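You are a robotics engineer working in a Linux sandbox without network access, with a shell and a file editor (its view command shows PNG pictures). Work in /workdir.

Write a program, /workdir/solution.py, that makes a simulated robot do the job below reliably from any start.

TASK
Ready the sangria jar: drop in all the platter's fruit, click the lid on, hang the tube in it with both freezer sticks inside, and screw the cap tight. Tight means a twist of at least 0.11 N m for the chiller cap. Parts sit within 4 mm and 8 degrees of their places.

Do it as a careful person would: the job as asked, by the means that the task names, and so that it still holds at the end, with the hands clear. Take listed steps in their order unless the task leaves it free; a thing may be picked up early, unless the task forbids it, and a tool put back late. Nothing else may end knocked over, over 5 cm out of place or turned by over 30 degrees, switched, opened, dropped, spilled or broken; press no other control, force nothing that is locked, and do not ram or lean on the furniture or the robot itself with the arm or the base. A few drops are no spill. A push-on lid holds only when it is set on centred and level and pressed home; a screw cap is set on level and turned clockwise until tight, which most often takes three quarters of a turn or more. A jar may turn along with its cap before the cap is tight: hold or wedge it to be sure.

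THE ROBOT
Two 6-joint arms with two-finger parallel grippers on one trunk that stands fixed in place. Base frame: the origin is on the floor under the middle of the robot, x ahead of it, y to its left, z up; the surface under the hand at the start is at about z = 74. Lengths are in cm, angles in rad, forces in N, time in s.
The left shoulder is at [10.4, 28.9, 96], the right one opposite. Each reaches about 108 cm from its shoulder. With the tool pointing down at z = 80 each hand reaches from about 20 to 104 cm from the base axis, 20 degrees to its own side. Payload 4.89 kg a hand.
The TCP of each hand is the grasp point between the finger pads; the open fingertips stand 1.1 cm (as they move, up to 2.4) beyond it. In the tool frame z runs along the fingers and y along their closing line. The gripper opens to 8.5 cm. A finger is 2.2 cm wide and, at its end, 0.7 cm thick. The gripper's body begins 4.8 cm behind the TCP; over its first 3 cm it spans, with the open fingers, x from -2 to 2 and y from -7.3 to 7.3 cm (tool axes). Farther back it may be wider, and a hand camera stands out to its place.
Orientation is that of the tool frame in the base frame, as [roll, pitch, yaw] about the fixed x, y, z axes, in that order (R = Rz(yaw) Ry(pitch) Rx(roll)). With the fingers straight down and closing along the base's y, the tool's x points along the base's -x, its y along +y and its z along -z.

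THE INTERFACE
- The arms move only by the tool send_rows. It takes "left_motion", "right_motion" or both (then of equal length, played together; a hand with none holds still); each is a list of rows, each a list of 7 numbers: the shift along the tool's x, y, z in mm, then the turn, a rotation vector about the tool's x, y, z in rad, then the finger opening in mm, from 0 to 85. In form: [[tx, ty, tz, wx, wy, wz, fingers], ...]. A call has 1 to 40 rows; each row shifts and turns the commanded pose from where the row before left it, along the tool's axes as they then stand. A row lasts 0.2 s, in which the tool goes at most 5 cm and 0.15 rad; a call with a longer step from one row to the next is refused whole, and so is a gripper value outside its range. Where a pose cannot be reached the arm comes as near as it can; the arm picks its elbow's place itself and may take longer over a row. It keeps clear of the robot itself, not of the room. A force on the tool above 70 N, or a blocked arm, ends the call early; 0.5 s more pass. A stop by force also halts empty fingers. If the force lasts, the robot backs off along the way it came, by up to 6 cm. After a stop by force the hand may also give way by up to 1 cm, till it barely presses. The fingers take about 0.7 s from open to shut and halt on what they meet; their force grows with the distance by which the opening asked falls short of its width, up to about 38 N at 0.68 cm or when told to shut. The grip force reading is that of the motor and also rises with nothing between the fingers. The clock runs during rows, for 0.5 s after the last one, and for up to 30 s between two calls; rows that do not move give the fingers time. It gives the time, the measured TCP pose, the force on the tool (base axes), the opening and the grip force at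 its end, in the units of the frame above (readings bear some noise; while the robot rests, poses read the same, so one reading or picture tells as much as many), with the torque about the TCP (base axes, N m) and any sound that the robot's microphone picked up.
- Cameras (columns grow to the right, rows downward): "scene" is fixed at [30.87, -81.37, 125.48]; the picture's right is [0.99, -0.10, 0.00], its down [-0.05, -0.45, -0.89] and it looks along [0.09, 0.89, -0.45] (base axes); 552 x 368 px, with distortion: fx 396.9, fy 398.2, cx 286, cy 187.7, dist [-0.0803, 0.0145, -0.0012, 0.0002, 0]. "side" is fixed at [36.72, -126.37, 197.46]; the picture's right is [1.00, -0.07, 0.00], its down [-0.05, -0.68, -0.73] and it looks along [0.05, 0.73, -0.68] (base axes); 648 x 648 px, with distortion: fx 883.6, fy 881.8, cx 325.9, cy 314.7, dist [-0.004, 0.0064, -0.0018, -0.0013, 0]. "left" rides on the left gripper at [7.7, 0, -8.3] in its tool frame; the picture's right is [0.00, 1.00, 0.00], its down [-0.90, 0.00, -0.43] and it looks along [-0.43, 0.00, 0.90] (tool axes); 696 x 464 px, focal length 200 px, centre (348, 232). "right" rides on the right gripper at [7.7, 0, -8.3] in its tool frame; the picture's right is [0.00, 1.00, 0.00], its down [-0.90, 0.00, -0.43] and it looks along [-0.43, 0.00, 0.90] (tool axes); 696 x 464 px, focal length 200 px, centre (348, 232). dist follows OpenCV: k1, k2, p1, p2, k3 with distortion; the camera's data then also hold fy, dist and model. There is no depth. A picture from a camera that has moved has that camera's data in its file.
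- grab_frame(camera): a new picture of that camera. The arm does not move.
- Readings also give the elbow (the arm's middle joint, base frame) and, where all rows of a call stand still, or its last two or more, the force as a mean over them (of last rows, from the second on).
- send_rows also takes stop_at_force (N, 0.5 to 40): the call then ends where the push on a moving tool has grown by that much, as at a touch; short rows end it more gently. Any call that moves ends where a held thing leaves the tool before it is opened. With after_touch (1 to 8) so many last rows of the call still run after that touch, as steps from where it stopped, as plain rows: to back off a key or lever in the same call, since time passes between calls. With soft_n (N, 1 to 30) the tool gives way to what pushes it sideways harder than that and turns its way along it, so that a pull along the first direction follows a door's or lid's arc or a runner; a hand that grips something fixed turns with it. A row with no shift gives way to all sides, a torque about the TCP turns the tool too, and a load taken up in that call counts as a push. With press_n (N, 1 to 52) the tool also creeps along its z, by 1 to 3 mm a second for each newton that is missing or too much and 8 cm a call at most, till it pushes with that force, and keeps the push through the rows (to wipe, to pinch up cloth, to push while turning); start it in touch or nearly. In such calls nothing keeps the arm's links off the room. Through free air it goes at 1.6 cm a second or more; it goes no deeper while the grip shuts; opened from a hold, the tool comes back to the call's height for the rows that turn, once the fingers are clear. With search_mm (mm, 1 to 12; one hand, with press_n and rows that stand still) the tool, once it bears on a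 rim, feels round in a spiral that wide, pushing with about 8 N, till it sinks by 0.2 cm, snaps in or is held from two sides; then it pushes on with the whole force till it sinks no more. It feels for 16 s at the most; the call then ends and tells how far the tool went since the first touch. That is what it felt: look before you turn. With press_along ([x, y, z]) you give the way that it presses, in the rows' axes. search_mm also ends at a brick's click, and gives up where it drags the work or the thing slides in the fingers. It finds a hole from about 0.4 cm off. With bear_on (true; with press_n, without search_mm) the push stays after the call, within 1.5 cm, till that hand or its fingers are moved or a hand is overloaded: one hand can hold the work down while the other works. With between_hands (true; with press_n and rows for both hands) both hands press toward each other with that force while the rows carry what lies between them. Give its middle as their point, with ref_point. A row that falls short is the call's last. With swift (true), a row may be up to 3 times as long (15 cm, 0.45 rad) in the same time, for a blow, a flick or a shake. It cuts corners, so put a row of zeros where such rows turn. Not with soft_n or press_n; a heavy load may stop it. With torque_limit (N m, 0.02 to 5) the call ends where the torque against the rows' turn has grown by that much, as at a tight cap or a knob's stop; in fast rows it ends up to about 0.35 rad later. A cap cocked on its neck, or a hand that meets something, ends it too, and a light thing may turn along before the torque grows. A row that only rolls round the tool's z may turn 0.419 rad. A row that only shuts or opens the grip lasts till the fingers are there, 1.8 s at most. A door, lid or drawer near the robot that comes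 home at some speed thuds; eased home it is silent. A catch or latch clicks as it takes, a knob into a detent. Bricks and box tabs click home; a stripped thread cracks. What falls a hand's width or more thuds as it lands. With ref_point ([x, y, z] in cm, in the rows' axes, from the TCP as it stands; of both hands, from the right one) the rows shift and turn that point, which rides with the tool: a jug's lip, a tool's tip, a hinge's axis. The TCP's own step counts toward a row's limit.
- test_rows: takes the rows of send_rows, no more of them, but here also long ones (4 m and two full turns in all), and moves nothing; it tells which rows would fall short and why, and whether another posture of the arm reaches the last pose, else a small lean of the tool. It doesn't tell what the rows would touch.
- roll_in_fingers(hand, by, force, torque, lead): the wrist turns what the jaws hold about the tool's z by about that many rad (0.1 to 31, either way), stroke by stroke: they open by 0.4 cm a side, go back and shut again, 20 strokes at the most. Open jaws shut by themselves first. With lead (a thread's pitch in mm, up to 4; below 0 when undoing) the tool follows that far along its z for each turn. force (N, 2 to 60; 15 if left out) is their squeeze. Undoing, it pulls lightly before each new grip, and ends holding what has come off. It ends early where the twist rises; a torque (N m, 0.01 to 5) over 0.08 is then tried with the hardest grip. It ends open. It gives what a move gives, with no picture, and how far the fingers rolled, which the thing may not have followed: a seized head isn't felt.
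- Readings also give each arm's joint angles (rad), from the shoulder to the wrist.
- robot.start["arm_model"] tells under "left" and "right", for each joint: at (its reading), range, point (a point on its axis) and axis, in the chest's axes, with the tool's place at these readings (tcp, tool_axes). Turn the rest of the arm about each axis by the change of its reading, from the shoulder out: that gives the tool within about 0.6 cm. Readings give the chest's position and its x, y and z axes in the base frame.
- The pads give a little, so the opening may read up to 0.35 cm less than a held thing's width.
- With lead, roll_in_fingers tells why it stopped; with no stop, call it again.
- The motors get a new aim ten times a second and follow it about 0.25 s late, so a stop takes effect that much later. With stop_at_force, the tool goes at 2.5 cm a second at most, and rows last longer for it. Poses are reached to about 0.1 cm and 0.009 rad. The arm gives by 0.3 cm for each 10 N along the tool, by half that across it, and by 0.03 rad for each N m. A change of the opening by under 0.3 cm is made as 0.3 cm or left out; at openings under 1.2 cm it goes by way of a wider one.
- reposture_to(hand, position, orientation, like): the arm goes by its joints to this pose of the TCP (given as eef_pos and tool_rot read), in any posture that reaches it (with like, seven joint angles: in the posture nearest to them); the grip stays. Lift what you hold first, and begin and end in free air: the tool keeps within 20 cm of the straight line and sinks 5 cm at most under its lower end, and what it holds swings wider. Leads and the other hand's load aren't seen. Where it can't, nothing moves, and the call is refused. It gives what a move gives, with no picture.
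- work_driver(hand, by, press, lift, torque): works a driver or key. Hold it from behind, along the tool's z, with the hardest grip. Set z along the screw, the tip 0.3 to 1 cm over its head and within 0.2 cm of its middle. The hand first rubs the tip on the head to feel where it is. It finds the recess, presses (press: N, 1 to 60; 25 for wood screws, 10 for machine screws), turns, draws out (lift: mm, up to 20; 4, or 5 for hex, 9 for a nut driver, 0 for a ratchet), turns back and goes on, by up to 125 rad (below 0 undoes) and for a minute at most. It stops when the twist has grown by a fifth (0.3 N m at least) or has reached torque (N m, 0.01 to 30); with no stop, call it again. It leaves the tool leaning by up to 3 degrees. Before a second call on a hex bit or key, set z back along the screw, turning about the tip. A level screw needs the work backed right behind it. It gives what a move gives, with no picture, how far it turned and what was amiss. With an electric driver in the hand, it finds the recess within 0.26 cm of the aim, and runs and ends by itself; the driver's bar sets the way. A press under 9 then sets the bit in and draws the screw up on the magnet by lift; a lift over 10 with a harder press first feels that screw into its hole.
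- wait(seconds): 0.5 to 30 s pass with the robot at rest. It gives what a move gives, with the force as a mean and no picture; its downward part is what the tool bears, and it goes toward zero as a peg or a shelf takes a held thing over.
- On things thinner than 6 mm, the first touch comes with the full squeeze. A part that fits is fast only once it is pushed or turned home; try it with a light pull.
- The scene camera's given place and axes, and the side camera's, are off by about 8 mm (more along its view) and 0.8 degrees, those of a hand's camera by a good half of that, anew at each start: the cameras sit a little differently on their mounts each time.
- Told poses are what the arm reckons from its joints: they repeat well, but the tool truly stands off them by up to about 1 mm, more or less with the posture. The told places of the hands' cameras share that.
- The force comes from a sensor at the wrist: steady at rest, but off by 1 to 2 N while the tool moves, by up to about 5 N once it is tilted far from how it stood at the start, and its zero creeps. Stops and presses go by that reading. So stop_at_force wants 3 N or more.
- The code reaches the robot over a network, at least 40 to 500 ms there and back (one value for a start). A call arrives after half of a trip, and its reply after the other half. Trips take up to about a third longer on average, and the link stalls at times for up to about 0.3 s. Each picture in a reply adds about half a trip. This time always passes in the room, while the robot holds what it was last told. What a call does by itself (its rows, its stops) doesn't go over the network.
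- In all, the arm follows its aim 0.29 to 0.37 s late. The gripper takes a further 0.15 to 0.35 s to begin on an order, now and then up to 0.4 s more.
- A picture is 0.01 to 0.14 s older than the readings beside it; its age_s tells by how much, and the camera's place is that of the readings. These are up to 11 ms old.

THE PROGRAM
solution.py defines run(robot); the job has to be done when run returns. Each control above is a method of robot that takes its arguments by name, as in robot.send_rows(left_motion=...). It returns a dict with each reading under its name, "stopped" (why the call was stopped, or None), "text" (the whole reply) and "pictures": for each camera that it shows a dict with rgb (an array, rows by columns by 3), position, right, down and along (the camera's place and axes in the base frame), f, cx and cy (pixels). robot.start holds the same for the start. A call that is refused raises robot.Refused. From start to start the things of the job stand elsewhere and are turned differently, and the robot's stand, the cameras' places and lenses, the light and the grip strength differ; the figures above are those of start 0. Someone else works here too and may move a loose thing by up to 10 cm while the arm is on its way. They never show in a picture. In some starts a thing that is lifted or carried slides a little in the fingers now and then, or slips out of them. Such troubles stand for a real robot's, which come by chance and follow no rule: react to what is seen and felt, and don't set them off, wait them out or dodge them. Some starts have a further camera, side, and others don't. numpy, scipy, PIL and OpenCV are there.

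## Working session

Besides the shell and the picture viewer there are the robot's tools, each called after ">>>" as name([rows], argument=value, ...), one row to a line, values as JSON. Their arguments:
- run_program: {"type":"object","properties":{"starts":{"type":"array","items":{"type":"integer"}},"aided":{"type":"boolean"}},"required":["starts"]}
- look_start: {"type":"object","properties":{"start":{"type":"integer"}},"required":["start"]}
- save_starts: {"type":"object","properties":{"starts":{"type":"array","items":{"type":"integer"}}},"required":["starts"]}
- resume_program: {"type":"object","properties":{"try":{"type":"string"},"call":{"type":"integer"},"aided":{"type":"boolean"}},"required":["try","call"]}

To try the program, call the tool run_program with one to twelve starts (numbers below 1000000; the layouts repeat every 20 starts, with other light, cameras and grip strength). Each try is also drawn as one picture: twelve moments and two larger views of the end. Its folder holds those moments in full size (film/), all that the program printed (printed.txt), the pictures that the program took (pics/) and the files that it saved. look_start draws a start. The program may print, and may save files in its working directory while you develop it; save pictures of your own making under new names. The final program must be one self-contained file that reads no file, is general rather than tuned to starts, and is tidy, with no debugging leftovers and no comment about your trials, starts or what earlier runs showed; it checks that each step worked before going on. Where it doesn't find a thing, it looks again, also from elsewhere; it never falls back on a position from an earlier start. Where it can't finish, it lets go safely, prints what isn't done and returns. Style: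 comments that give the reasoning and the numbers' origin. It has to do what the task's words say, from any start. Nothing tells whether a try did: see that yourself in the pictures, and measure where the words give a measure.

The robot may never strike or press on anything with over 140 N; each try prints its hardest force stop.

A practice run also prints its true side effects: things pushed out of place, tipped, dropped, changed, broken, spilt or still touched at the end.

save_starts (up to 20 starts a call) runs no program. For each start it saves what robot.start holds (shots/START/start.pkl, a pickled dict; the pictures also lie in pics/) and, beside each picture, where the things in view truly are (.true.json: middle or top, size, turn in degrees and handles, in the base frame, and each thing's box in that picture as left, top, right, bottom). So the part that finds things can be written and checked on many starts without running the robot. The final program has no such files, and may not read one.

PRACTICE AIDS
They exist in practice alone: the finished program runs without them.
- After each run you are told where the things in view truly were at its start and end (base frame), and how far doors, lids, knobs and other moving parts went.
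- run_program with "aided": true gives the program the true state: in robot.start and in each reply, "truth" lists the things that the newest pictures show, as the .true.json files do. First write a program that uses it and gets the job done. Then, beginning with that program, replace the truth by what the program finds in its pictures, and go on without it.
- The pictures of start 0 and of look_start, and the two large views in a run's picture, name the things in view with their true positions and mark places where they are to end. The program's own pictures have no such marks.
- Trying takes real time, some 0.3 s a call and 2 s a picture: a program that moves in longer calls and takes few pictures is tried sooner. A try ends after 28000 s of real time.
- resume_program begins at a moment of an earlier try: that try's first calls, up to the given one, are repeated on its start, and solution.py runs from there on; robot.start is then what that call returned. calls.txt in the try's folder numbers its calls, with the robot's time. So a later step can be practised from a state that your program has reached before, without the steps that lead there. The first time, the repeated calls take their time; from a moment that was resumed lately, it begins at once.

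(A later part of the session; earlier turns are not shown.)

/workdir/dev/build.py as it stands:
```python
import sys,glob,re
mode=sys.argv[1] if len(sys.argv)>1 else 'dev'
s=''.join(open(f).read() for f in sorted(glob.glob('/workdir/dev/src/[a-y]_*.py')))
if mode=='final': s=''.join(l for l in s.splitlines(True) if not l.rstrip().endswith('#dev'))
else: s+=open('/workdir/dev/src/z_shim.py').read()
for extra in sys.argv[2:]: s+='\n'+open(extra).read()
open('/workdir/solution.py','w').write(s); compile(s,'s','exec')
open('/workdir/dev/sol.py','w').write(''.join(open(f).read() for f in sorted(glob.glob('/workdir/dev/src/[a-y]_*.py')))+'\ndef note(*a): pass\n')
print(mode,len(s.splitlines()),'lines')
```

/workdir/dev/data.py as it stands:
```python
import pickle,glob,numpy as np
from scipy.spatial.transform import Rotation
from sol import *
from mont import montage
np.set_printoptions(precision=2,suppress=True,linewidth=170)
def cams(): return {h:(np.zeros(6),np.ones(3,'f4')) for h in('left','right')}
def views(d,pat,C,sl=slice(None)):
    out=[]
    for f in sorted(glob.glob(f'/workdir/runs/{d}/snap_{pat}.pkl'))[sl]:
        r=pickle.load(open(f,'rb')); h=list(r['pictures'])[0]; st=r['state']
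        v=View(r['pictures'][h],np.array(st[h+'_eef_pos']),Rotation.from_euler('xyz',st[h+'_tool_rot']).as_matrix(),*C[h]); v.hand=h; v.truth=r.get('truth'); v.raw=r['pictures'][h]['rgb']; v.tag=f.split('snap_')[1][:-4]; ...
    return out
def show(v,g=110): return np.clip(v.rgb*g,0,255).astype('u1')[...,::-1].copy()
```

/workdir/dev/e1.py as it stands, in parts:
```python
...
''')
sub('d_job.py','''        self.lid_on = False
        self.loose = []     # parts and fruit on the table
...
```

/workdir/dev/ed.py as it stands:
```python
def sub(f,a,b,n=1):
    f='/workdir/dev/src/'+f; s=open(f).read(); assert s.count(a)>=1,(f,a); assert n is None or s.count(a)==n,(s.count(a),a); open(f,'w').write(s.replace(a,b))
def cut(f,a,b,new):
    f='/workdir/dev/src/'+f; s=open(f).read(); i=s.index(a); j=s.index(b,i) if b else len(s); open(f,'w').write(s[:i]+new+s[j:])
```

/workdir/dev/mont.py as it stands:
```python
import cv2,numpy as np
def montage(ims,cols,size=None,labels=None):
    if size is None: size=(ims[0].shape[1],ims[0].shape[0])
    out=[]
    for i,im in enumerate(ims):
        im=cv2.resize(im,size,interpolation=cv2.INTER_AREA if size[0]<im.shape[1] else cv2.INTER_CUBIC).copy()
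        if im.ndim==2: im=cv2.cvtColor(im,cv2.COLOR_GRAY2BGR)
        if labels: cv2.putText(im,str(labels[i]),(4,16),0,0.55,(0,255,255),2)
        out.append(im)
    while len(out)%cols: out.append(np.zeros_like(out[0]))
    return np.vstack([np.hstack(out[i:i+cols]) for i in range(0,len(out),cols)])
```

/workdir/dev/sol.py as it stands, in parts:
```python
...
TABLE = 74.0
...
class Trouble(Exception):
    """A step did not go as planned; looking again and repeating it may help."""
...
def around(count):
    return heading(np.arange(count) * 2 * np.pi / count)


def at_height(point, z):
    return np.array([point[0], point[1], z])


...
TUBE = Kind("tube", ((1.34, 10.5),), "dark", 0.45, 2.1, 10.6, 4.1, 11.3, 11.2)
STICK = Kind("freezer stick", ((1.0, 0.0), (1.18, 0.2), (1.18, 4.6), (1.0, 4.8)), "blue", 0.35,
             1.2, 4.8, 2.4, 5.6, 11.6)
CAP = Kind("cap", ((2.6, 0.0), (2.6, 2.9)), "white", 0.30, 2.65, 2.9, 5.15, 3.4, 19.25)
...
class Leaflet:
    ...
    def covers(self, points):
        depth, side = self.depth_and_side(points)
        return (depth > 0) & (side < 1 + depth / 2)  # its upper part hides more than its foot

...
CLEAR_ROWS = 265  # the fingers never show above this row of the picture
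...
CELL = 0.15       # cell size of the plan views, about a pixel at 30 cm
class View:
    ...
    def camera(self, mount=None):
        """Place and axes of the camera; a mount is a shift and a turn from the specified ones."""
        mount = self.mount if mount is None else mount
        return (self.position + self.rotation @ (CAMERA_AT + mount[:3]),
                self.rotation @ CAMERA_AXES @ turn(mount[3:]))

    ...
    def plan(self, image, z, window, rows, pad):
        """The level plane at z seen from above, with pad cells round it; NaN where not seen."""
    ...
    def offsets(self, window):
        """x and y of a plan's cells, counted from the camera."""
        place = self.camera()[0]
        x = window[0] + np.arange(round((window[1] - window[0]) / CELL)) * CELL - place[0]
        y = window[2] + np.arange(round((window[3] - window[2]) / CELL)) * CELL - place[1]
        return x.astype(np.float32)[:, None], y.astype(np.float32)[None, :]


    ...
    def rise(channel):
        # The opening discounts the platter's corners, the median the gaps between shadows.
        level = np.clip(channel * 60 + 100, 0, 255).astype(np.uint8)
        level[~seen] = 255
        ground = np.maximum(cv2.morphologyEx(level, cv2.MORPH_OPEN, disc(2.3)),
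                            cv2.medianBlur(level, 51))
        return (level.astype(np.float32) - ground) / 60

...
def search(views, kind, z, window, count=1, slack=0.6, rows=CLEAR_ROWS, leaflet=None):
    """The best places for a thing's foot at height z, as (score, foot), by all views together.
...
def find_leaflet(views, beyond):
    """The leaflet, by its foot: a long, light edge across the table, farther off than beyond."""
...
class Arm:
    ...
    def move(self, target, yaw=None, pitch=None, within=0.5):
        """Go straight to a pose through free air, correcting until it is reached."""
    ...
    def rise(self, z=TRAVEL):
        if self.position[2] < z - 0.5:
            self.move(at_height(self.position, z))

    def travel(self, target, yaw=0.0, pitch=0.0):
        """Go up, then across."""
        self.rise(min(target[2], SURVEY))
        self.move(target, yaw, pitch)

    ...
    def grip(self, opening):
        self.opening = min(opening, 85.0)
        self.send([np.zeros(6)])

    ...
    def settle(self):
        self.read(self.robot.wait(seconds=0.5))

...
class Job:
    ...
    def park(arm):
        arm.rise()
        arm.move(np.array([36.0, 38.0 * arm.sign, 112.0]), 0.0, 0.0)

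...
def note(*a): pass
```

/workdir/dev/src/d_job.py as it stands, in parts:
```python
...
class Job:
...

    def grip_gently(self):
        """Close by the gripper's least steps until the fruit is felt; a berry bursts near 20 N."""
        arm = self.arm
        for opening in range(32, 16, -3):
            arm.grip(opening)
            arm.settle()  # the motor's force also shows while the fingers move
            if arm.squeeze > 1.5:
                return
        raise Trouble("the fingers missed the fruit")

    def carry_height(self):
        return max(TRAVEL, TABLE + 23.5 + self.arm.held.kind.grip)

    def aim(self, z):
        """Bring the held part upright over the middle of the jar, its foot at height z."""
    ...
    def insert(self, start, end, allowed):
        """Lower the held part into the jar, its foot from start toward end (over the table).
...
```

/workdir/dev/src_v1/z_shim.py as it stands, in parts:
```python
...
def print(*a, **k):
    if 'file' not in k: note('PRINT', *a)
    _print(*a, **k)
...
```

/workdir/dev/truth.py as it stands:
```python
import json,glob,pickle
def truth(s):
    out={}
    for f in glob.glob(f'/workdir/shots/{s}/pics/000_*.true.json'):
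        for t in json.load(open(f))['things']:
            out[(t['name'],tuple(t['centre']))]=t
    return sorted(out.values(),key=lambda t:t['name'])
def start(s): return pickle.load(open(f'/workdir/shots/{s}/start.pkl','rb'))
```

```bash
cd /workdir/dev; cat > x_grip.py <<'E'
def _run(robot):
    arm = Arm(robot, 'right'); Job.park(Arm(robot, 'left'))
    c = (45.0, -28.3)
    def rd(): return '%.2f/%.1f' % (arm.width, arm.squeeze)
    arm.opening = 44; arm.travel(at_height(c, 95.)); arm.move(at_height(c, 83.)); arm.move(at_height(c, 78.0), within=.1)
    for o in (24, 23.5, 23, 22.5, 22, 21.5, 21, 20, 19, 17):
        out = []
        for k in range(16):
            t = arm.reply['time']; arm.grip(o); t = arm.reply['time'] - t
            a = rd(); w, f = arm.width, arm.squeeze; arm.settle()
            out.append(a if abs(f - arm.squeeze) < 2 and abs(w - arm.width) < .06 else f'[{t:.1f} {a}>{rd()}]')
            arm.grip(36)
        note('MODE', o, *out)
    note(arm.reply['text'])
    arm.rise(95)
E
python build.py dev x_grip.py
```

```text
dev 1072 lines
```

>>> run_program(starts=[22], aided=true)

```text
start 22: the program ran to its end; ended at 720 s after 485 calls; force stops 0; side effects: none; picture: runs/021_start22/film.png
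truly, at the start (base frame, cm): sangria jar middle [38.0, 1.0, 83.0], turned 166.0 degrees; orange chunk middle [35.8, 31.0, 75.7], turned -140.0 degrees; orange chunk middle [42.0, 17.4, 75.7], turned 102.0 degrees; orange chunk middle [49.0, 23.3, 75.7], turned -129.0 degrees; apple chunk middle [35.7, 25.0, 75.7], turned 78.0 degrees; apple chunk middle [42.9, 30.7, 75.7], turned 61.0 degrees; small strawberry middle [35.1, 17.9, 75.9], turned -170.0 degrees; small strawberry middle [42.3, 23.8, 75.9], turned -99.0 degrees; small strawberry middle [49.6, 30.8, 75.9], turned 40.0 degrees; chiller tube middle [27.5, -28.0, 79.3], turned -45.0 degrees; freezer stick middle [57.4, -30.2, 76.4], turned -67.0 degrees; freezer stick middle [45.0, -28.3, 76.4], turned 112.0 degrees; jar lid middle [41.9, -16.6, 75.6], turned -94.0 degrees; chiller cap middle [56.5, -7.1, 75.4], turned -14.0 degrees; fruit platter middle [42.3, 24.1, 74.7], turned -97.0 degrees; leaflet middle [73.7, -3.7, 87.3], turned -93.0 degrees
truly, at the end (base frame, cm): sangria jar middle [38.0, 1.0, 83.0], turned 166.0 degrees; orange chunk middle [35.8, 31.0, 75.7], turned -140.0 degrees; orange chunk middle [42.0, 17.4, 75.7], turned 102.0 degrees; orange chunk middle [49.0, 23.3, 75.7], turned -129.0 degrees; apple chunk middle [35.7, 25.0, 75.7], turned 78.0 degrees; apple chunk middle [42.9, 30.7, 75.7], turned 61.0 degrees; small strawberry middle [35.1, 17.9, 75.9], turned -170.0 degrees; small strawberry middle [42.3, 23.8, 75.9], turned -99.0 degrees; small strawberry middle [49.6, 30.8, 75.9], turned 40.0 degrees; chiller tube middle [27.5, -28.0, 79.3], turned -45.0 degrees; freezer stick middle [57.4, -30.2, 76.4], turned -67.0 degrees; freezer stick middle [45.0, -28.3, 76.4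], turned 112.0 degrees; jar lid middle [41.9, -16.6, 75.6], turned -94.0 degrees; chiller cap middle [56.5, -7.1, 75.4], turned -14.0 degrees; spritzer glass middle [44.5, -57.5, 78.2], turned -90.0 degrees; spritzer glass middle [33.5, -57.5, 78.2], turned -90.0 degrees
```

```bash
cd /workdir; grep -h "MODE\|EXC" runs/021_start22/log.txt | cut -c1-520; tail -32 runs/021_start22/log.txt | head -28 | cut -c1-200
```

```text
75 MODE 24 2.43/0.1 2.43/0.0 2.43/0.0 2.43/0.2 2.43/0.0 2.43/0.1 2.43/0.1 2.43/0.0 2.43/0.0 2.43/0.0 2.43/0.1 2.43/0.0 2.43/0.1 2.43/0.1 2.43/0.0 2.43/0.2
144 MODE 23.50 2.40/1.7 2.40/0.5 2.40/0.4 2.40/0.4 2.40/0.0 2.40/0.0 2.40/0.1 2.40/0.1 2.40/0.0 2.40/0.1 2.40/0.0 2.40/0.1 2.40/0.1 2.40/0.1 2.40/0.0 2.40/0.0
213 MODE 23 2.40/2.4 2.40/4.1 2.40/0.9 2.40/3.4 2.40/1.1 2.40/3.2 2.40/0.9 2.40/3.1 2.40/1.1 2.40/3.2 2.40/0.0 2.40/3.2 2.40/1.3 2.40/3.4 2.40/0.7 2.40/3.0
286 MODE 22.50 [2.5 2.40/3.8>3.23/0.0] [2.5 2.40/11.7>2.40/0.0] 2.40/4.4 [1.5 2.40/38.5>2.40/15.8] 2.40/4.7 2.40/4.1 2.40/4.4 2.40/4.7 2.40/4.3 2.40/4.0 2.40/4.4 [2.3 2.59/1.5>2.40/0.1] 2.40/3.9 2.40/4.2 [2.3 2.40/17.1>2.40/3.7] [2.3 2.40/11.7>2.40/3.3]
356 MODE 22 2.40/17.5 2.40/17.2 2.40/17.0 2.40/17.0 2.40/16.7 2.40/16.8 2.40/17.1 2.40/17.0 2.40/17.3 2.40/16.8 2.40/16.2 2.40/17.1 2.40/17.0 2.40/17.0 2.40/17.1 2.40/16.5
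427 MODE 21.50 2.40/17.4 2.40/17.5 2.40/16.8 2.40/16.9 2.40/16.6 2.40/17.4 2.40/16.9 2.40/17.0 2.40/17.2 2.40/16.1 2.40/16.6 2.40/16.9 2.40/16.8 2.40/16.6 2.40/17.5 2.40/17.1
498 MODE 21 2.40/17.1 2.40/17.5 2.40/17.2 2.40/15.6 2.40/17.2 2.40/17.3 2.40/16.9 2.40/16.9 2.40/17.9 2.40/17.5 2.40/17.6 2.40/17.5 2.40/17.8 2.40/17.5 2.40/16.9 2.40/17.7
572 MODE 20 2.40/17.7 2.40/17.1 2.40/17.4 2.40/17.4 2.40/17.6 2.40/17.3 2.40/17.2 2.40/16.8 2.40/17.6 2.40/16.9 2.40/17.1 2.40/17.5 2.40/17.4 2.40/17.7 2.40/17.1 2.40/16.9
646 MODE 19 2.40/26.0 2.40/25.4 2.40/26.1 2.40/25.6 2.40/25.7 2.40/26.1 2.40/26.2 2.40/25.6 2.40/26.5 2.40/25.8 2.40/25.6 2.40/25.7 2.40/25.6 2.40/25.4 2.40/25.7 2.40/26.0
718 MODE 17 2.40/35.3 2.40/38.8 2.40/39.6 2.40/38.5 2.40/39.1 2.40/38.1 2.40/39.3 2.40/38.9 2.40/38.8 2.40/39.0 2.40/38.3 2.40/38.8 2.40/38.9 2.40/38.7 2.40/38.9 2.40/38.7
701   > #473 run._run.grip r [45.0, -28.3, 78.07] [3.14, -0.002, 3.14] w 2.40 38.90 F [-0.7, 0.8, -0.2] M -0.01  
704   > #475 run._run.grip r [45.0, -28.29, 78.07] [3.14, -0.002, 3.14] w 3.65 0.10 F [-0.8, 0.6, -0.3] M -0.01  
705   > #476 run._run.grip r [45.0, -28.29, 78.07] [3.14, -0.002, 3.14] w 2.40 38.70 F [-0.6, 0.7, -0.2] M -0.01  
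708   > #478 run._run.grip r [45.0, -28.3, 78.07] [3.14, -0.002, 3.14] w 3.65 0.10 F [-0.5, 0.4, -0.2] M -0.01  
710   > #479 run._run.grip r [45.0, -28.29, 78.08] [3.14, -0.002, 3.14] w 2.40 38.90 F [-0.7, 0.6, 0.0] M -0.01  
713   > #481 run._run.grip r [45.0, -28.29, 78.08] [3.14, -0.002, 3.14] w 3.65 0.10 F [-0.7, 0.7, -0.3] M -0.01  
714   > #482 run._run.grip r [45.0, -28.29, 78.08] [3.14, -0.002, 3.14] w 2.40 38.70 F [-0.5, 0.5, -0.2] M -0.01  
718   > #484 run._run.grip r [45.0, -28.29, 78.08] [3.14, -0.002, 3.14] w 3.65 0.20 F [-0.5, 0.5, -0.2] M -0.01  
718 MODE 17 2.40/35.3 2.40/38.8 2.40/39.6 2.40/38.5 2.40/39.1 2.40/38.1 2.40/39.3 2.40/38.9 2.40/38.8 2.40/39.0 2.40/38.3 2.40/38.8 2.40/38.9 2.40/38.7 2.40/38.9 2.40/38.7
718 time: 717.5
left_eef_pos: [35.99, 37.92, 111.93]
left_tool_rot: [3.14, -0.001, 3.14]
left_wrist_force: [0.9, -0.4, -0.2]
left_mean force: [0.76, -0.28, -0.17]
left_moment: [0.05, 0.13, 0.01]
left_width: 8.51
left_finger_force: 0.0
left_joint angles: [-0.323, -0.539, 0.0, 2.016, 1.475, 1.573, -0.325]
left_elbow: [-14.48, 34.39, 132.51]
right_eef_pos: [45.0, -28.29, 78.08]
right_tool_rot: [3.14, -0.002, 3.14]
right_wrist_force: [-0.5, 0.5, -0.2]
right_mean force: [-0.61, 0.56, -0.19]
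right_moment: [-0.06, -0.08, -0.01]
right_width: 3.65
right_finger_force: 0.2
right_joint angles: [0.007, 0.26, 0.0, 2.4, 2.658, 1.569, 0.009]
right_elbow: [17.01, -41.21, 137.1]
```

```bash
cd /workdir/dev; cat > x_grip.py <<'E'
def _run(robot):
    arm = Arm(robot, 'left'); Job.park(Arm(robot, 'right'))
    B = {tuple(t['centre']) for t in robot.start['truth'] if 'straw' in t['name']}
    def rd(): return '%.2f/%.1f' % (arm.width, arm.squeeze)
    for o, c in zip((25, 24.5, 24), sorted(B)):
        arm.opening = 44; arm.travel(at_height(c, 95.)); arm.move(at_height(c, 80.)); arm.move(at_height(c, 77.35), within=.1)
        out = []
        for k in range(40):
            t = arm.reply['time']; arm.grip(o); t = arm.reply['time'] - t
            a = rd(); w, f = arm.width, arm.squeeze; arm.settle()
            out.append(a if abs(f - arm.squeeze) < 2 and abs(w - arm.width) < .06 else f'[{t:.1f} {a}>{rd()}]')
            broke = arm.squeeze < 1
            arm.grip(38 + k % 7)
            if broke: break
        note('MODE', o, len(out), *out)
        arm.rise(95)
E
python build.py dev x_grip.py
```

```text
dev 1073 lines
```

>>> run_program(starts=[22,23], aided=true)

```text
start 22: the program ran to its end; ended at 405 s after 265 calls; force stops 0; side effects: sg berry broken; picture: runs/022_start22/film.png
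truly, at the start (base frame, cm): sangria jar middle [38.0, 1.0, 83.0], turned 166.0 degrees; orange chunk middle [35.8, 31.0, 75.7], turned -140.0 degrees; orange chunk middle [42.0, 17.4, 75.7], turned 102.0 degrees; orange chunk middle [49.0, 23.3, 75.7], turned -129.0 degrees; apple chunk middle [35.7, 25.0, 75.7], turned 78.0 degrees; apple chunk middle [42.9, 30.7, 75.7], turned 61.0 degrees; small strawberry middle [35.1, 17.9, 75.9], turned -170.0 degrees; small strawberry middle [42.3, 23.8, 75.9], turned -99.0 degrees; small strawberry middle [49.6, 30.8, 75.9], turned 40.0 degrees; chiller tube middle [27.5, -28.0, 79.3], turned -45.0 degrees; freezer stick middle [57.4, -30.2, 76.4], turned -67.0 degrees; freezer stick middle [45.0, -28.3, 76.4], turned 112.0 degrees; jar lid middle [41.9, -16.6, 75.6], turned -94.0 degrees; chiller cap middle [56.5, -7.1, 75.4], turned -14.0 degrees; fruit platter middle [42.3, 24.1, 74.7], turned -97.0 degrees; leaflet middle [73.7, -3.7, 87.3], turned -93.0 degrees
truly, at the end (base frame, cm): sangria jar middle [38.0, 1.0, 83.0], turned 166.0 degrees; orange chunk middle [35.9, 31.0, 75.7], turned -140.0 degrees; orange chunk middle [42.1, 17.4, 75.7], turned 102.0 degrees; orange chunk middle [49.0, 23.3, 75.7], turned -129.0 degrees; apple chunk middle [35.7, 25.0, 75.7], turned 78.0 degrees; apple chunk middle [42.9, 30.7, 75.7], turned 61.0 degrees; small strawberry middle [35.1, 17.8, 75.9], turned -168.0 degrees; small strawberry middle [42.3, 23.7, 75.9], turned -104.0 degrees; small strawberry middle [49.6, 30.8, 75.9], turned 45.0 degrees; chiller tube middle [27.5, -28.0, 79.3], turned -45.0 degrees; freezer stick middle [57.4, -30.2, 76.4], turned -67.0 degrees; freezer stick middle [45.0, -28.3, 76.4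], turned 112.0 degrees; jar lid middle [41.9, -16.6, 75.6], turned -94.0 degrees; chiller cap middle [56.5, -7.1, 75.4], turned -14.0 degrees; fruit platter middle [42.3, 24.1, 74.7], turned -97.0 degrees; spritzer glass middle [33.5, -57.5, 78.2], turned -90.0 degrees

start 23: the program ran to its end; ended at 483 s after 373 calls; force stops 0; side effects: none; picture: runs/022_start23/film.png
truly, at the start (base frame, cm): sangria jar middle [49.8, -0.6, 83.0], turned -109.0 degrees; orange chunk middle [34.7, 33.5, 75.7], turned -147.0 degrees; orange chunk middle [39.1, 19.2, 75.7], turned 95.0 degrees; orange chunk middle [46.7, 24.1, 75.7], turned -136.0 degrees; apple chunk middle [33.8, 27.5, 75.7], turned 71.0 degrees; apple chunk middle [41.7, 32.3, 75.7], turned 54.0 degrees; small strawberry middle [32.3, 20.6, 75.9], turned -177.0 degrees; small strawberry middle [40.2, 25.5, 75.9], turned -107.0 degrees; small strawberry middle [48.3, 31.5, 75.9], turned 32.0 degrees; chiller tube middle [53.4, -20.0, 79.3], turned 143.0 degrees; freezer stick middle [33.4, 0.0, 76.4], turned 70.0 degrees; freezer stick middle [46.1, -27.4, 76.4], turned 126.0 degrees; jar lid middle [31.9, -10.5, 75.6], turned -20.0 degrees; chiller cap middle [38.1, -26.7, 75.4], turned 0.0 degrees; leaflet middle [73.1, 0.6, 87.3], turned -86.0 degrees; brass knob middle [55.5, -57.5, 75.6], turned -90.0 degrees
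truly, at the end (base frame, cm): sangria jar middle [49.8, -0.6, 83.0], turned -109.0 degrees; orange chunk middle [34.7, 33.5, 75.7], turned -147.0 degrees; orange chunk middle [39.1, 19.2, 75.7], turned 95.0 degrees; orange chunk middle [46.7, 24.1, 75.7], turned -136.0 degrees; apple chunk middle [33.8, 27.5, 75.7], turned 71.0 degrees; apple chunk middle [41.7, 32.3, 75.7], turned 54.0 degrees; small strawberry middle [32.2, 20.7, 75.9], turned -176.0 degrees; small strawberry middle [40.1, 25.5, 75.9], turned -105.0 degrees; small strawberry middle [48.3, 31.5, 75.9], turned 33.0 degrees; chiller tube middle [53.4, -20.0, 79.3], turned 143.0 degrees; freezer stick middle [33.4, 0.0, 76.4], turned 70.0 degrees; freezer stick middle [46.1, -27.4, 76.4], turned 126.0 degrees; jar lid middle [31.9, -10.5, 75.6], turned -20.0 degrees; chiller cap middle [38.1, -26.7, 75.4], turned 0.0 degrees; fruit platter middle [40.2, 25.8, 74.7], turned -104.0 degrees; spritzer glass middle [33.5, -57.5, 78.2], turned -90.0 degrees
```

```bash
cd /workdir; grep -h "MODE\|EXC" runs/022_start{22,23}/log.txt | cut -c1-620
```

```text
26 MODE 25 4 2.72/9.9 2.72/5.8 2.50/0.2 2.50/0.6
214 MODE 24.50 40 2.72/10.7 2.72/12.2 2.72/12.0 2.72/12.5 2.75/10.0 2.72/11.8 2.72/11.7 2.72/12.1 2.75/8.8 2.72/11.9 2.72/9.8 2.72/11.7 2.72/10.1 2.72/12.4 2.72/8.8 2.72/9.7 2.72/11.7 2.72/9.7 2.72/9.6 2.72/9.1 2.72/9.0 2.72/8.8 2.72/8.6 2.72/9.5 2.72/9.6 2.72/9.8 2.72/9.0 2.72/9.0 2.72/8.7 2.72/8.7 2.72/9.0 2.72/9.6 2.69/11.3 2.72/9.5 2.72/9.4 2.72/8.5 2.72/9.5 2.72/8.5 2.72/9.0 2.72/9.2
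403 MODE 24 40 2.69/13.0 2.69/12.1 2.69/11.8 2.69/12.4 2.69/10.0 2.69/11.3 2.69/12.0 2.69/11.9 2.69/11.6 2.69/11.9 2.69/11.8 2.69/9.3 2.69/8.8 2.69/11.4 2.69/9.4 2.69/10.7 2.69/10.0 2.69/8.5 2.69/9.2 2.69/9.1 2.69/8.6 2.69/8.7 2.69/8.8 2.69/9.1 2.69/8.8 2.69/8.8 2.69/9.2 2.62/11.3 2.62/8.9 2.62/9.3 2.62/9.3 2.62/9.1 2.62/8.7 2.62/8.9 2.62/9.1 2.62/8.9 2.62/8.6 2.62/8.8 2.62/7.9 2.62/8.6
155 MODE 25 40 2.80/7.8 2.80/7.6 2.80/8.2 2.80/8.4 2.80/8.6 2.80/8.3 2.80/8.6 2.80/9.5 2.80/8.4 2.80/8.1 2.80/8.3 2.80/8.9 2.80/8.6 2.80/8.1 2.80/8.1 2.80/8.5 2.80/8.2 2.80/8.2 2.80/8.6 2.80/8.2 2.80/8.1 2.80/8.5 2.80/8.0 2.80/8.9 2.80/8.3 2.80/8.8 2.80/8.6 2.80/8.4 2.80/8.2 2.80/8.2 2.80/8.0 2.80/8.8 2.80/7.9 2.80/7.9 2.80/8.5 2.80/8.4 2.80/8.4 2.80/8.3 2.80/8.8 2.80/8.4
309 MODE 24.50 40 2.76/6.6 2.72/8.0 2.72/8.0 2.72/8.2 2.72/8.1 2.72/8.0 2.72/8.2 2.72/8.0 2.72/8.6 2.72/8.1 2.72/8.5 2.72/8.2 2.72/8.7 2.72/8.8 2.72/8.4 2.72/8.4 2.72/8.7 2.72/8.3 2.72/8.3 2.72/8.4 2.72/8.2 2.72/8.4 2.72/8.5 2.72/8.3 2.72/8.1 2.72/8.2 2.72/8.1 2.72/8.3 2.72/8.6 2.72/7.8 2.72/8.3 2.72/8.5 2.72/8.7 2.72/8.6 2.72/8.4 2.72/8.5 2.72/7.9 2.72/8.2 2.72/8.8 2.72/8.3
482 MODE 24 40 2.80/10.0 2.76/11.4 2.76/11.7 2.76/11.6 2.76/11.6 2.76/12.5 2.76/11.3 2.76/12.4 2.76/11.4 2.76/12.2 2.76/12.1 2.76/11.6 2.76/12.0 2.76/11.7 2.76/12.0 2.76/11.9 2.76/11.4 2.76/11.5 2.76/11.4 2.76/11.6 2.76/11.6 2.76/11.5 2.76/12.0 2.76/12.4 2.76/11.6 2.76/12.0 2.76/12.0 2.76/11.4 2.76/12.0 2.76/11.4 2.76/11.6 2.76/12.6 2.76/11.9 2.76/11.2 2.76/11.4 2.76/11.6 2.76/11.8 2.76/12.0 2.76/11.7 2.76/12.3
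```

```bash
cd /workdir/dev; cat > x_grip.py <<'E'
def _run(robot):
    arm = Arm(robot, 'left'); Job.park(Arm(robot, 'right'))
    B = sorted({(t['name'], tuple(t['centre']), t['yaw']) for t in robot.start['truth'] if 'chunk' in t['name']})
    def rd(): return '%.2f/%.1f' % (arm.width, arm.squeeze)
    for F, (name, c, yaw) in zip((30, 41, 24, 30, 36), B):
        yaw = (np.radians(yaw) + np.pi / 2) % np.pi - np.pi / 2
        arm.opening = 48; arm.travel(at_height(c, 95.), yaw); arm.move(at_height(c, 80.)); arm.move(at_height(c, 77.35), within=.1)
        out = []
        for o in [24] * 4 + list(np.arange(23.5, 10, -.5)):
            t = arm.reply['time']; arm.grip(o); t = arm.reply['time'] - t
            a = rd(); w, f = arm.width, arm.squeeze; arm.settle()
            out.append(f'{o}:' + (a if abs(f - arm.squeeze) < 2 and abs(w - arm.width) < .06 else f'[{t:.1f} {a}>{rd()}]'))
            f = arm.squeeze
            if f > F: robot.wait(seconds=20)
            arm.grip(42)
            if f > F: break
        note('MODE', name, F, *out)
        arm.rise(95)
E
python build.py dev x_grip.py
```

```text
dev 1075 lines
```

>>> run_program(starts=[22], aided=true)

```text
start 22: the program ran to its end; ended at 469 s after 236 calls; force stops 0; side effects: none; picture: runs/023_start22/film.png
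truly, at the start (base frame, cm): sangria jar middle [38.0, 1.0, 83.0], turned 166.0 degrees; orange chunk middle [35.8, 31.0, 75.7], turned -140.0 degrees; orange chunk middle [42.0, 17.4, 75.7], turned 102.0 degrees; orange chunk middle [49.0, 23.3, 75.7], turned -129.0 degrees; apple chunk middle [35.7, 25.0, 75.7], turned 78.0 degrees; apple chunk middle [42.9, 30.7, 75.7], turned 61.0 degrees; small strawberry middle [35.1, 17.9, 75.9], turned -170.0 degrees; small strawberry middle [42.3, 23.8, 75.9], turned -99.0 degrees; small strawberry middle [49.6, 30.8, 75.9], turned 40.0 degrees; chiller tube middle [27.5, -28.0, 79.3], turned -45.0 degrees; freezer stick middle [57.4, -30.2, 76.4], turned -67.0 degrees; freezer stick middle [45.0, -28.3, 76.4], turned 112.0 degrees; jar lid middle [41.9, -16.6, 75.6], turned -94.0 degrees; chiller cap middle [56.5, -7.1, 75.4], turned -14.0 degrees; fruit platter middle [42.3, 24.1, 74.7], turned -97.0 degrees; leaflet middle [73.7, -3.7, 87.3], turned -93.0 degrees
truly, at the end (base frame, cm): sangria jar middle [38.0, 1.0, 83.0], turned 166.0 degrees; orange chunk middle [35.9, 31.0, 75.7], turned -140.0 degrees; orange chunk middle [42.1, 17.4, 75.7], turned 102.0 degrees; orange chunk middle [49.1, 23.2, 75.7], turned -129.0 degrees; apple chunk middle [35.7, 25.0, 75.7], turned 78.0 degrees; apple chunk middle [43.0, 30.7, 75.7], turned 61.0 degrees; small strawberry middle [35.1, 17.9, 75.9], turned -170.0 degrees; small strawberry middle [42.3, 23.8, 75.9], turned -99.0 degrees; small strawberry middle [49.6, 30.8, 75.9], turned 40.0 degrees; chiller tube middle [27.5, -28.0, 79.3], turned -45.0 degrees; freezer stick middle [57.4, -30.2, 76.4], turned -67.0 degrees; freezer stick middle [45.0, -28.3, 76.4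], turned 112.0 degrees; jar lid middle [41.9, -16.6, 75.6], turned -94.0 degrees; chiller cap middle [56.5, -7.1, 75.4], turned -14.0 degrees; fruit platter middle [42.3, 24.1, 74.7], turned -97.0 degrees; leaflet middle [73.7, -3.7, 87.3], turned -93.0 degrees
```

```bash
cd /workdir; grep -h "MODE\|EXC" runs/023_start22/log.txt | cut -c1-620
```

```text
83 MODE apple chunk 30 24:2.62/11.9 24:2.62/9.6 24:2.62/8.7 24:2.62/8.9 23.5:2.62/11.9 23.0:2.62/15.0 22.5:2.62/16.9 22.0:2.62/20.8 21.5:2.62/26.0 21.0:2.62/25.4 20.5:2.62/25.8 20.0:2.59/34.5
174 MODE apple chunk 41 24:2.62/8.3 24:2.62/8.7 24:2.62/8.8 24:2.62/8.4 23.5:2.62/14.6 23.0:2.62/15.9 22.5:2.62/17.0 22.0:2.62/20.5 21.5:2.62/25.7 21.0:2.62/25.6 20.5:2.62/26.0 20.0:2.59/34.5 19.5:2.59/38.2 19.0:2.59/43.0
257 MODE orange chunk 24 24:2.59/6.2 24:2.56/8.9 24:2.59/5.9 24:2.56/8.7 23.5:2.56/9.4 23.0:2.56/8.8 22.5:2.53/14.2 22.0:2.53/18.5 21.5:2.53/17.1 21.0:2.53/20.4 20.5:2.53/21.7 20.0:2.50/25.0
352 MODE orange chunk 30 24:2.59/6.6 24:2.56/7.9 24:2.59/5.7 24:2.56/9.3 23.5:2.56/9.7 23.0:2.56/9.0 22.5:2.53/13.6 22.0:2.53/16.4 21.5:2.53/16.4 21.0:2.53/19.6 20.5:2.53/21.3 20.0:2.50/25.2 19.5:2.50/29.4 19.0:2.50/29.9
467 MODE orange chunk 36 24:2.56/7.1 24:2.56/8.5 24:2.59/5.5 24:2.56/8.7 23.5:2.56/10.6 23.0:2.56/9.0 22.5:2.53/13.8 22.0:2.53/15.7 21.5:2.53/16.5 21.0:2.53/20.4 20.5:2.53/21.6 20.0:2.50/25.5 19.5:2.50/28.6 19.0:2.50/29.4 18.5:2.43/27.1 18.0:2.40/27.3 17.5:[2.3 2.37/35.7>2.37/27.6] 17.0:2.30/36.8
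```

```bash
cd /workdir/dev; cat > e2.py <<'E'
from ed import *
cut('d_job.py','    def grip_gently','    def carry_height','''    def grip_gently(self):
        """Close in one go to 24 mm: about 12 N on a berry (28 mm), which bursts near 20 N.

        Asking for more is not gentler: jaws that halt about 1.5 mm short hunt, with 30 N.
        """
        arm = self.arm
        for opening in (24, 20):
            arm.grip(opening)
            arm.settle()  # the motor's force also shows while the fingers move
            if arm.squeeze > 1.5:
                return
        raise Trouble("the fingers missed the fruit")

''')
E
python e2.py; python build.py dev
cat >> data.py <<'E'
import re
def cal(d):
    L=[l for l in open(f'/workdir/runs/{d}/log.txt') if ' calibrated [' in l]
    C=cams()
    for h,l in zip(('right','left'),(L[0],L[-1])):
        a=re.findall(r'\[([^]]*)\]',l); C[h][0][:]=np.r_[np.array(a[0].split(),float),np.radians(np.array(a[1].split(),float))]
    return C
E
cat > t9.py <<'E'
from data import *
import warnings; warnings.simplefilter('ignore')
S={'016_start15':slice(-10,None),'016_start17':slice(-10,None),'016_start18':slice(-10,None),'017_start20':slice(10,20),'016_start16':slice(-10,None)}
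ims=[]
W=(20,72,-58,40)
for d,sl in S.items():
    vs=views(d,'*sweep',cal(d),sl)
    P=[];Q=[]
    for v in vs:
        grey=v.rgb.mean(2); level=cv2.medianBlur(np.clip(grey*64,1,255).astype('u1'),61)/np.float32(64)
        odd=np.abs(np.log(np.maximum(grey,.05)/level))
        ok=np.hypot(*v.offsets(W))<1.1*(v.camera()[0][2]-75.6)
        p=np.clip(v.plan(odd,75.7,W,CLEAR_ROWS,0)/.25,0,1); p[~ok]=np.nan; P.append(p)
        q=v.plan(v.rgb,75.7,W,CLEAR_ROWS,0); q[~ok]=np.nan; Q.append(q)
    ims.append(np.clip(np.nan_to_num(np.nanmean(Q,0))*110,0,255).astype('u1')[...,::-1])
    ims.append(cv2.cvtColor((np.nan_to_num(np.nanmean(P,0))*255).astype('u1'),cv2.COLOR_GRAY2BGR))
cv2.imwrite('a.png',montage(ims,2))
E
python t9.py; python - <<'E'
import sys; sys.path.insert(0,'/workdir/dev')
from truth import *; import numpy as np
np.set_printoptions(precision=2,suppress=True)
m=start(0)['arm_model']['right']
for k,v in m.items(): print(k,np.array(v))
E
```

```text
dev 1059 lines
at [0.31 0.38 0.   1.39 1.77 1.57 0.31]
range [[-2.97  2.97]
 [-1.66  1.95]
 [ 0.    0.  ]
 [ 0.03  2.86]
 [-1.15  4.76]
 [-2.97  2.97]
 [-3.05  3.05]]
point [[  6.   -42.     0.  ]
 [  1.76 -28.87   0.  ]
 [  1.76 -28.87   0.  ]
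 [ 20.73 -36.5   39.49]
 [ 57.28 -24.69  31.65]
 [ 53.37 -12.61  31.65]
 [ 62.88  -9.53  21.64]]
axis [[ 0.    0.    1.  ]
 [-0.31  0.95  0.  ]
 [ 0.    0.    0.  ]
 [-0.31  0.95  0.  ]
 [ 0.31 -0.95  0.  ]
 [-0.95 -0.31  0.  ]
 [-0.    0.   -1.  ]]
slides [False False False False False False False]
tcp [62.86 -9.52  7.44]
tool_axes [[-1. -0.  0.]
 [-0.  1.  0.]
 [-0.  0. -1.]]
```

View /workdir/dev/a.png

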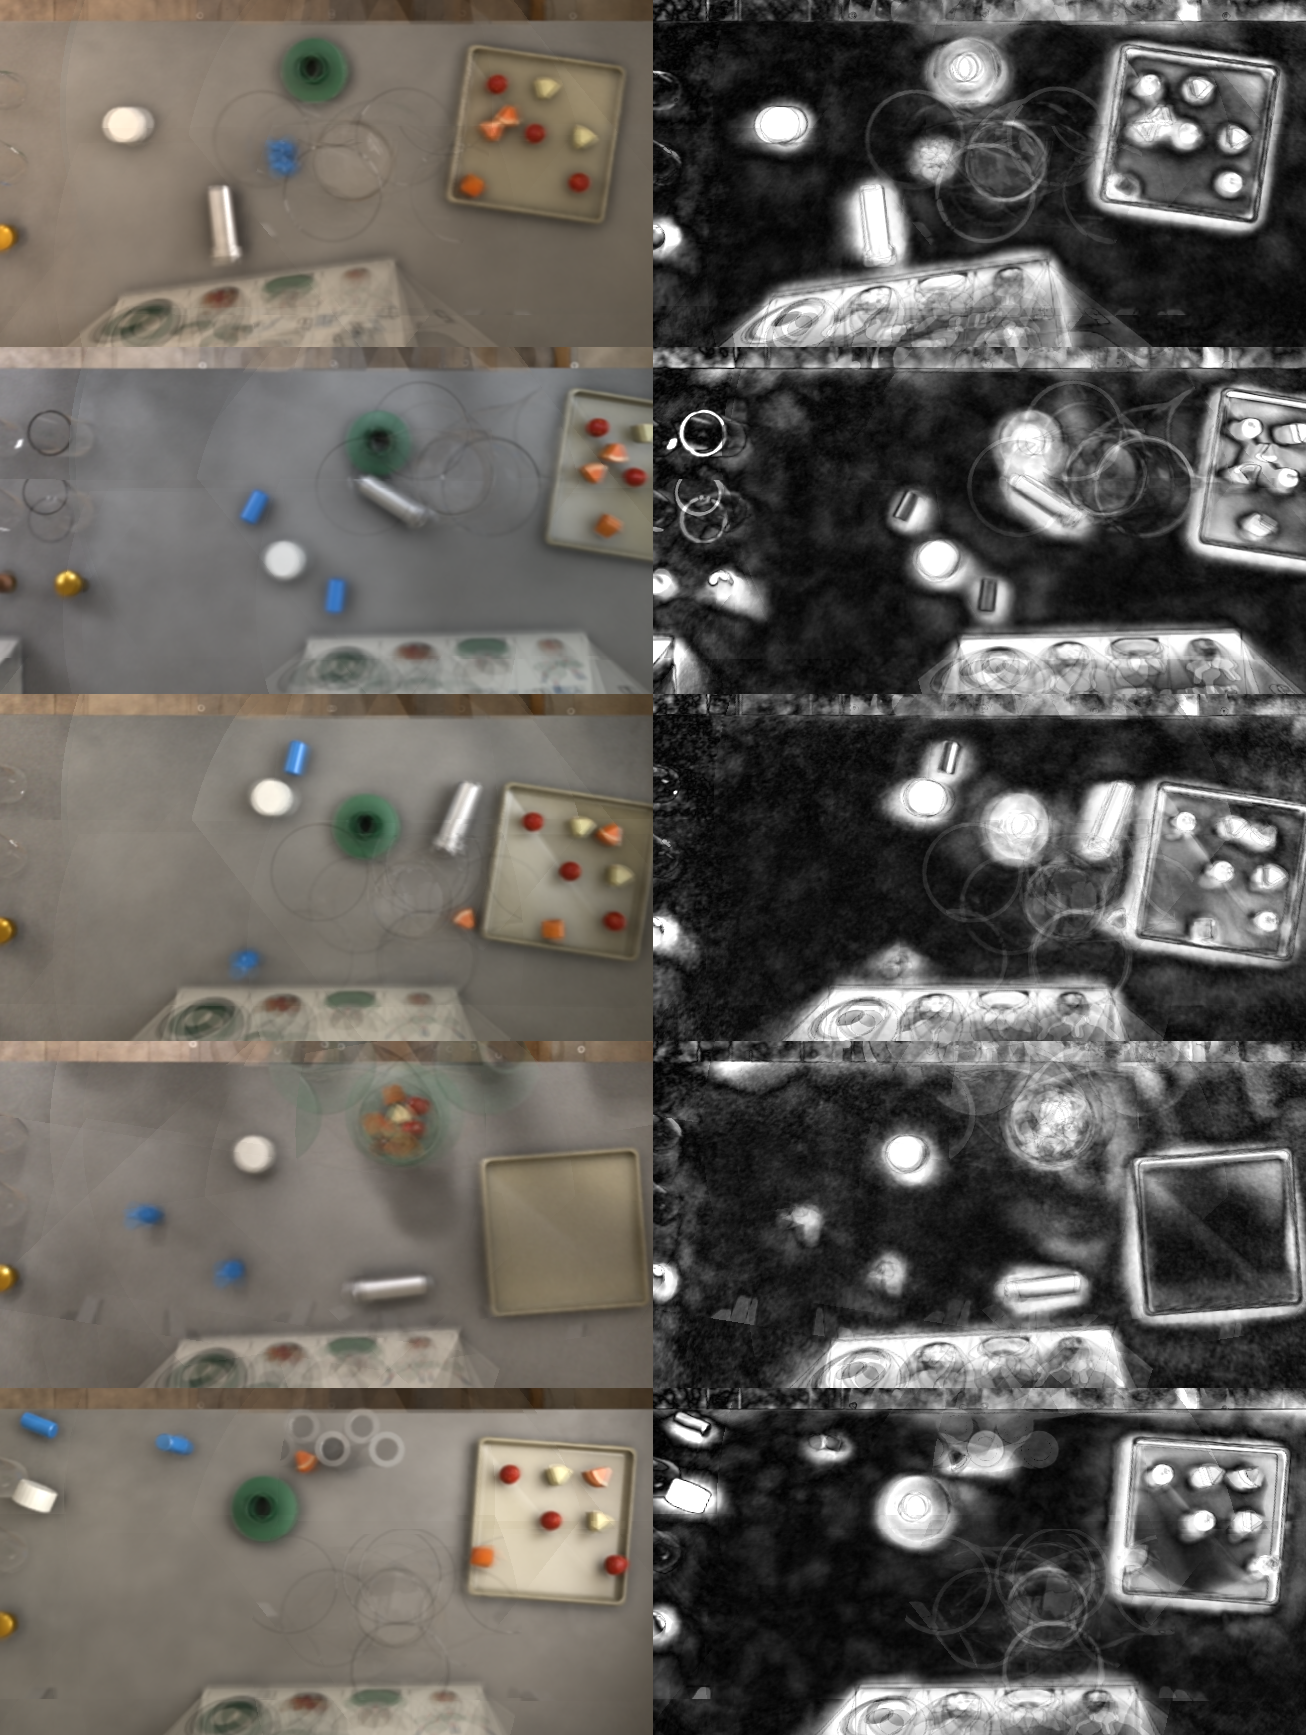

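```bash
cd /workdir/dev; cat > t10.py <<'E'
from data import *
import warnings,time; warnings.simplefilter('ignore')
PROF={TUBE:('white',0.25,1.6),STICK:('blue',0.5,1.2),CAP:('white',0.3,2.6)}
def search_lying(views, kind, window, count=1, inn=0.7, out=0.4):
    channel, contrast, shank = PROF[kind]
    z, pad = TABLE + shank, 45
    wide = np.add(window, np.array([-1, 1, -1, 1]) * pad * CELL)
    total = weight = 0
    for view in views:
        plan = view.plan(view.channels[channel], z, wide, CLEAR_ROWS, 0)
        slant = np.hypot(*view.offsets(wide)) / (view.camera()[0][2] - z)
        trust = np.isfinite(plan) * np.clip(1.3 - slant, 0, 1)
        total, weight = total + np.nan_to_num(plan) * trust, weight + trust
    plan = cv2.blur((total / np.where(weight > 0, weight, np.nan)).astype(np.float32), (3, 3))
    half = kind.height / 2
    edge = [(h, s * (kind.radius if h > half - 1.4 else shank), 0, s) for h in np.linspace(0.6 - half, half - 0.6, 6) for s in (-1, 1)]
    edge += [(s * half, a * shank, s, 0) for s in (-1, 1) for a in (-0.4, 0.4)]
    edge = np.array(edge)
    def shifted(offset):
        i, j = np.rint(offset / CELL).astype(int) + pad
        return plan[i:i - 2 * pad or None, j:j - 2 * pad or None]
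    axes = around(36); scores = []
    for axis in axes:
        frame = np.array([axis[:2], [-axis[1], axis[0]]])
        scores.append(np.mean([np.nan_to_num(np.clip((shifted((e[:2] - inn * e[2:]) @ frame) - shifted((e[:2] + out * e[2:]) @ frame)) / contrast, -1, 1)) for e in edge], axis=0))
    scores = np.array([cv2.GaussianBlur(s, (0, 0), 1.5) for s in scores]); score = scores.max(0)
    found = []
    for _ in range(count):
        i, j = np.unravel_index(score.argmax(), score.shape); k = scores[:, i, j].argmax()
        found.append((score[i, j], np.array([window[0] + i * CELL, window[2] + j * CELL]), k * 10, scores[(k + 18) % 36, max(i-5,0):i+6, max(j-5,0):j+6].max()))
        cv2.circle(score, (int(j), int(i)), int(kind.height / 2 / CELL), -1, -1)
    return found
if __name__=='__main__':
  S={'016_start15':slice(-10,None),'016_start17':slice(-10,None),'016_start18':slice(-10,None),'017_start20':slice(10,20),'016_start16':slice(-10,None)}
  for d,sl in S.items():
    C=cal(d); vs=views(d,'*sweep',C,sl); print(d)
    lf=find_leaflet(vs,55)
    for kind in (TUBE,STICK,CAP):
        t=time.time(); f=search_lying(vs,kind,(20,65,-56,56),4)
        print('  ',kind.name[:5],*['%.2f %s %d (%.2f)'%x for x in f if not lf.covers(x[1])],sep=' | ')
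        print('      upright',*['%.2f %s'%(s,p[:2]) for s,p in search(vs,kind,TABLE,(20,65,-56,56),3,leaflet=lf)],sep=' | ')
E
python t10.py
```

```text
016_start15
   | tube | 0.83 [ 53.45 -24.2 ] 10 (0.81) | 0.57 [30.05 16.9 ] 260 (0.52) | 0.56 [33.5  12.85] 170 (0.50) | 0.53 [41.45 11.65] 170 (0.44)
      upright | 0.44 [38.9  15.85] | 0.41 [38.6  22.15] | 0.39 [26.75 43.  ]
   | freez | 0.70 [ 43.4 -15.5] 0 (0.70) | 0.50 [38.75 20.05] 140 (0.50) | 0.50 [36.05 16.  ] 150 (0.50) | 0.45 [34.55 17.95] 110 (0.48)
      upright | 0.91 [ 44.9  -15.35] | 0.84 [ 42.05 -15.5 ] | 0.31 [37.7 20.8]
   | cap | 0.71 [36.5  17.05] 280 (0.70) | 0.65 [ 56.15 -22.85] 260 (0.64)
      upright | 1.00 [ 38.6 -38.9] | 0.29 [25.55 22.15] | 0.27 [25.7 24.4]
016_start17
   | tube | 0.86 [42.65  0.7 ] 60 (0.85) | 0.55 [ 50.75 -17.  ] 240 (0.51)
      upright | 0.54 [38.   27.85] | 0.48 [34.7 25.9] | 0.46 [33.95 29.5 ]
   | freez | 0.99 [57.35 -7.85] 0 (0.99) | 0.99 [ 43.7 -20. ] 150 (0.99) | 0.49 [ 45.5  -21.65] 120 (0.66) | 0.48 [55.1  -6.95] 320 (0.62)
      upright | 0.53 [56.3  -7.55] | 0.44 [ 44.6  -20.15] | 0.43 [37.55 34.9 ]
   | cap | 0.88 [ 51.2 -14.6] 320 (0.87) | 0.87 [ 51.35 -15.95] 50 (0.86) | 0.86 [ 52.55 -14.75] 220 (0.86) | 0.83 [ 52.7 -16.1] 140 (0.85)
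      upright | 0.96 [ 51.8 -15.2] | 0.41 [46.7  27.25] | 0.39 [42.65 27.85]
016_start18
   | tube | 0.99 [38.3  10.75] 340 (0.95) | 0.64 [39.95 18.55] 170 (0.63) | 0.57 [36.8 22.9] 80 (0.60) | 0.56 [44.   11.35] 200 (0.51)
      upright | 0.42 [ 64.4 -26.9] | 0.41 [41.   24.85] | 0.41 [26.75 42.85]
   | freez | 0.99 [ 29.3 -13.7] 170 (0.99) | 0.83 [ 59.9 -21.5] 90 (0.83) | 0.49 [ 31.4 -14.9] 130 (0.62) | 0.46 [ 26.9  -13.85] 20 (0.56)
      upright | 1.00 [ 59.75 -21.05] | 0.48 [ 30.5 -13.7] | 0.33 [ 28.25 -13.4 ]
   | cap | 0.88 [ 35.6  -16.25] 260 (0.88) | 0.86 [ 36.35 -17.45] 170 (0.86) | 0.86 [ 34.7 -17.3] 10 (0.86) | 0.84 [36.65 19.15] 140 (0.84)
      upright | 0.99 [ 35.45 -17.15] | 0.24 [42.65 19.3 ] | 0.24 [43.1  23.35]
017_start20
   | tube | 0.83 [56.9   0.25] 90 (0.82) | 0.61 [24.65 -2.15] 90 (0.59) | 0.61 [24.65  3.25] 270 (0.57) | 0.55 [ 21.35 -31.7 ] 90 (0.53)
      upright | 0.41 [ 64.85 -26.9 ] | 0.41 [ 55.7  -49.85] | 0.39 [ 26.  -36.8]
   | freez | 0.81 [ 45.95 -36.35] 90 (0.81) | 0.77 [ 54.35 -23.75] 90 (0.77) | 0.44 [29.9  -0.95] 70 (0.44) | 0.37 [ 53.45 -21.5 ] 120 (0.55)
      upright | 1.00 [ 54.2  -23.15] | 0.99 [ 45.95 -35.75] | 0.30 [30.65  0.7 ]
   | cap | 0.88 [ 36.8 -19.1] 280 (0.87) | 0.85 [ 36.35 -20.45] 40 (0.84) | 0.84 [ 37.7  -20.15] 170 (0.83) | 0.79 [56.3   3.25] 30 (0.76)
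      upright | 0.81 [ 36.8 -20. ] | 0.45 [ 20.   -32.15] | 0.41 [ 20.  -38.3]
016_start16
   | tube | 0.75 [30.5  19.15] 270 (0.69) | 0.66 [33.95 15.1 ] 0 (0.62) | 0.63 [48.95 17.5 ] 260 (0.61) | 0.55 [25.1 17.2] 270 (0.54)
      upright | 1.00 [30.65 -6.5 ] | 0.61 [39.05 23.8 ] | 0.52 [34.1 19. ]
   | freez | 0.33 [45.35 11.65] 180 (0.33) | 0.32 [43.4  13.15] 120 (0.32) | 0.32 [ 28.7 -11.3] 70 (0.32) | 0.31 [47.45 13.3 ] 70 (0.31)
      upright | 1.00 [ 28.55 -31.1 ] | 0.91 [ 25.7 -50.9] | 0.36 [ 26.3  -48.65]
   | cap | 0.86 [30.65 15.7 ] 320 (0.85) | 0.85 [25.7  -6.35] 70 (0.84) | 0.80 [25.55 -2.  ] 110 (0.80) | 0.80 [25.7 -9.5] 290 (0.80)
      upright | 0.75 [ 36.35 -53.45] | 0.47 [36.95 27.25] | 0.36 [41.3 16. ]
```

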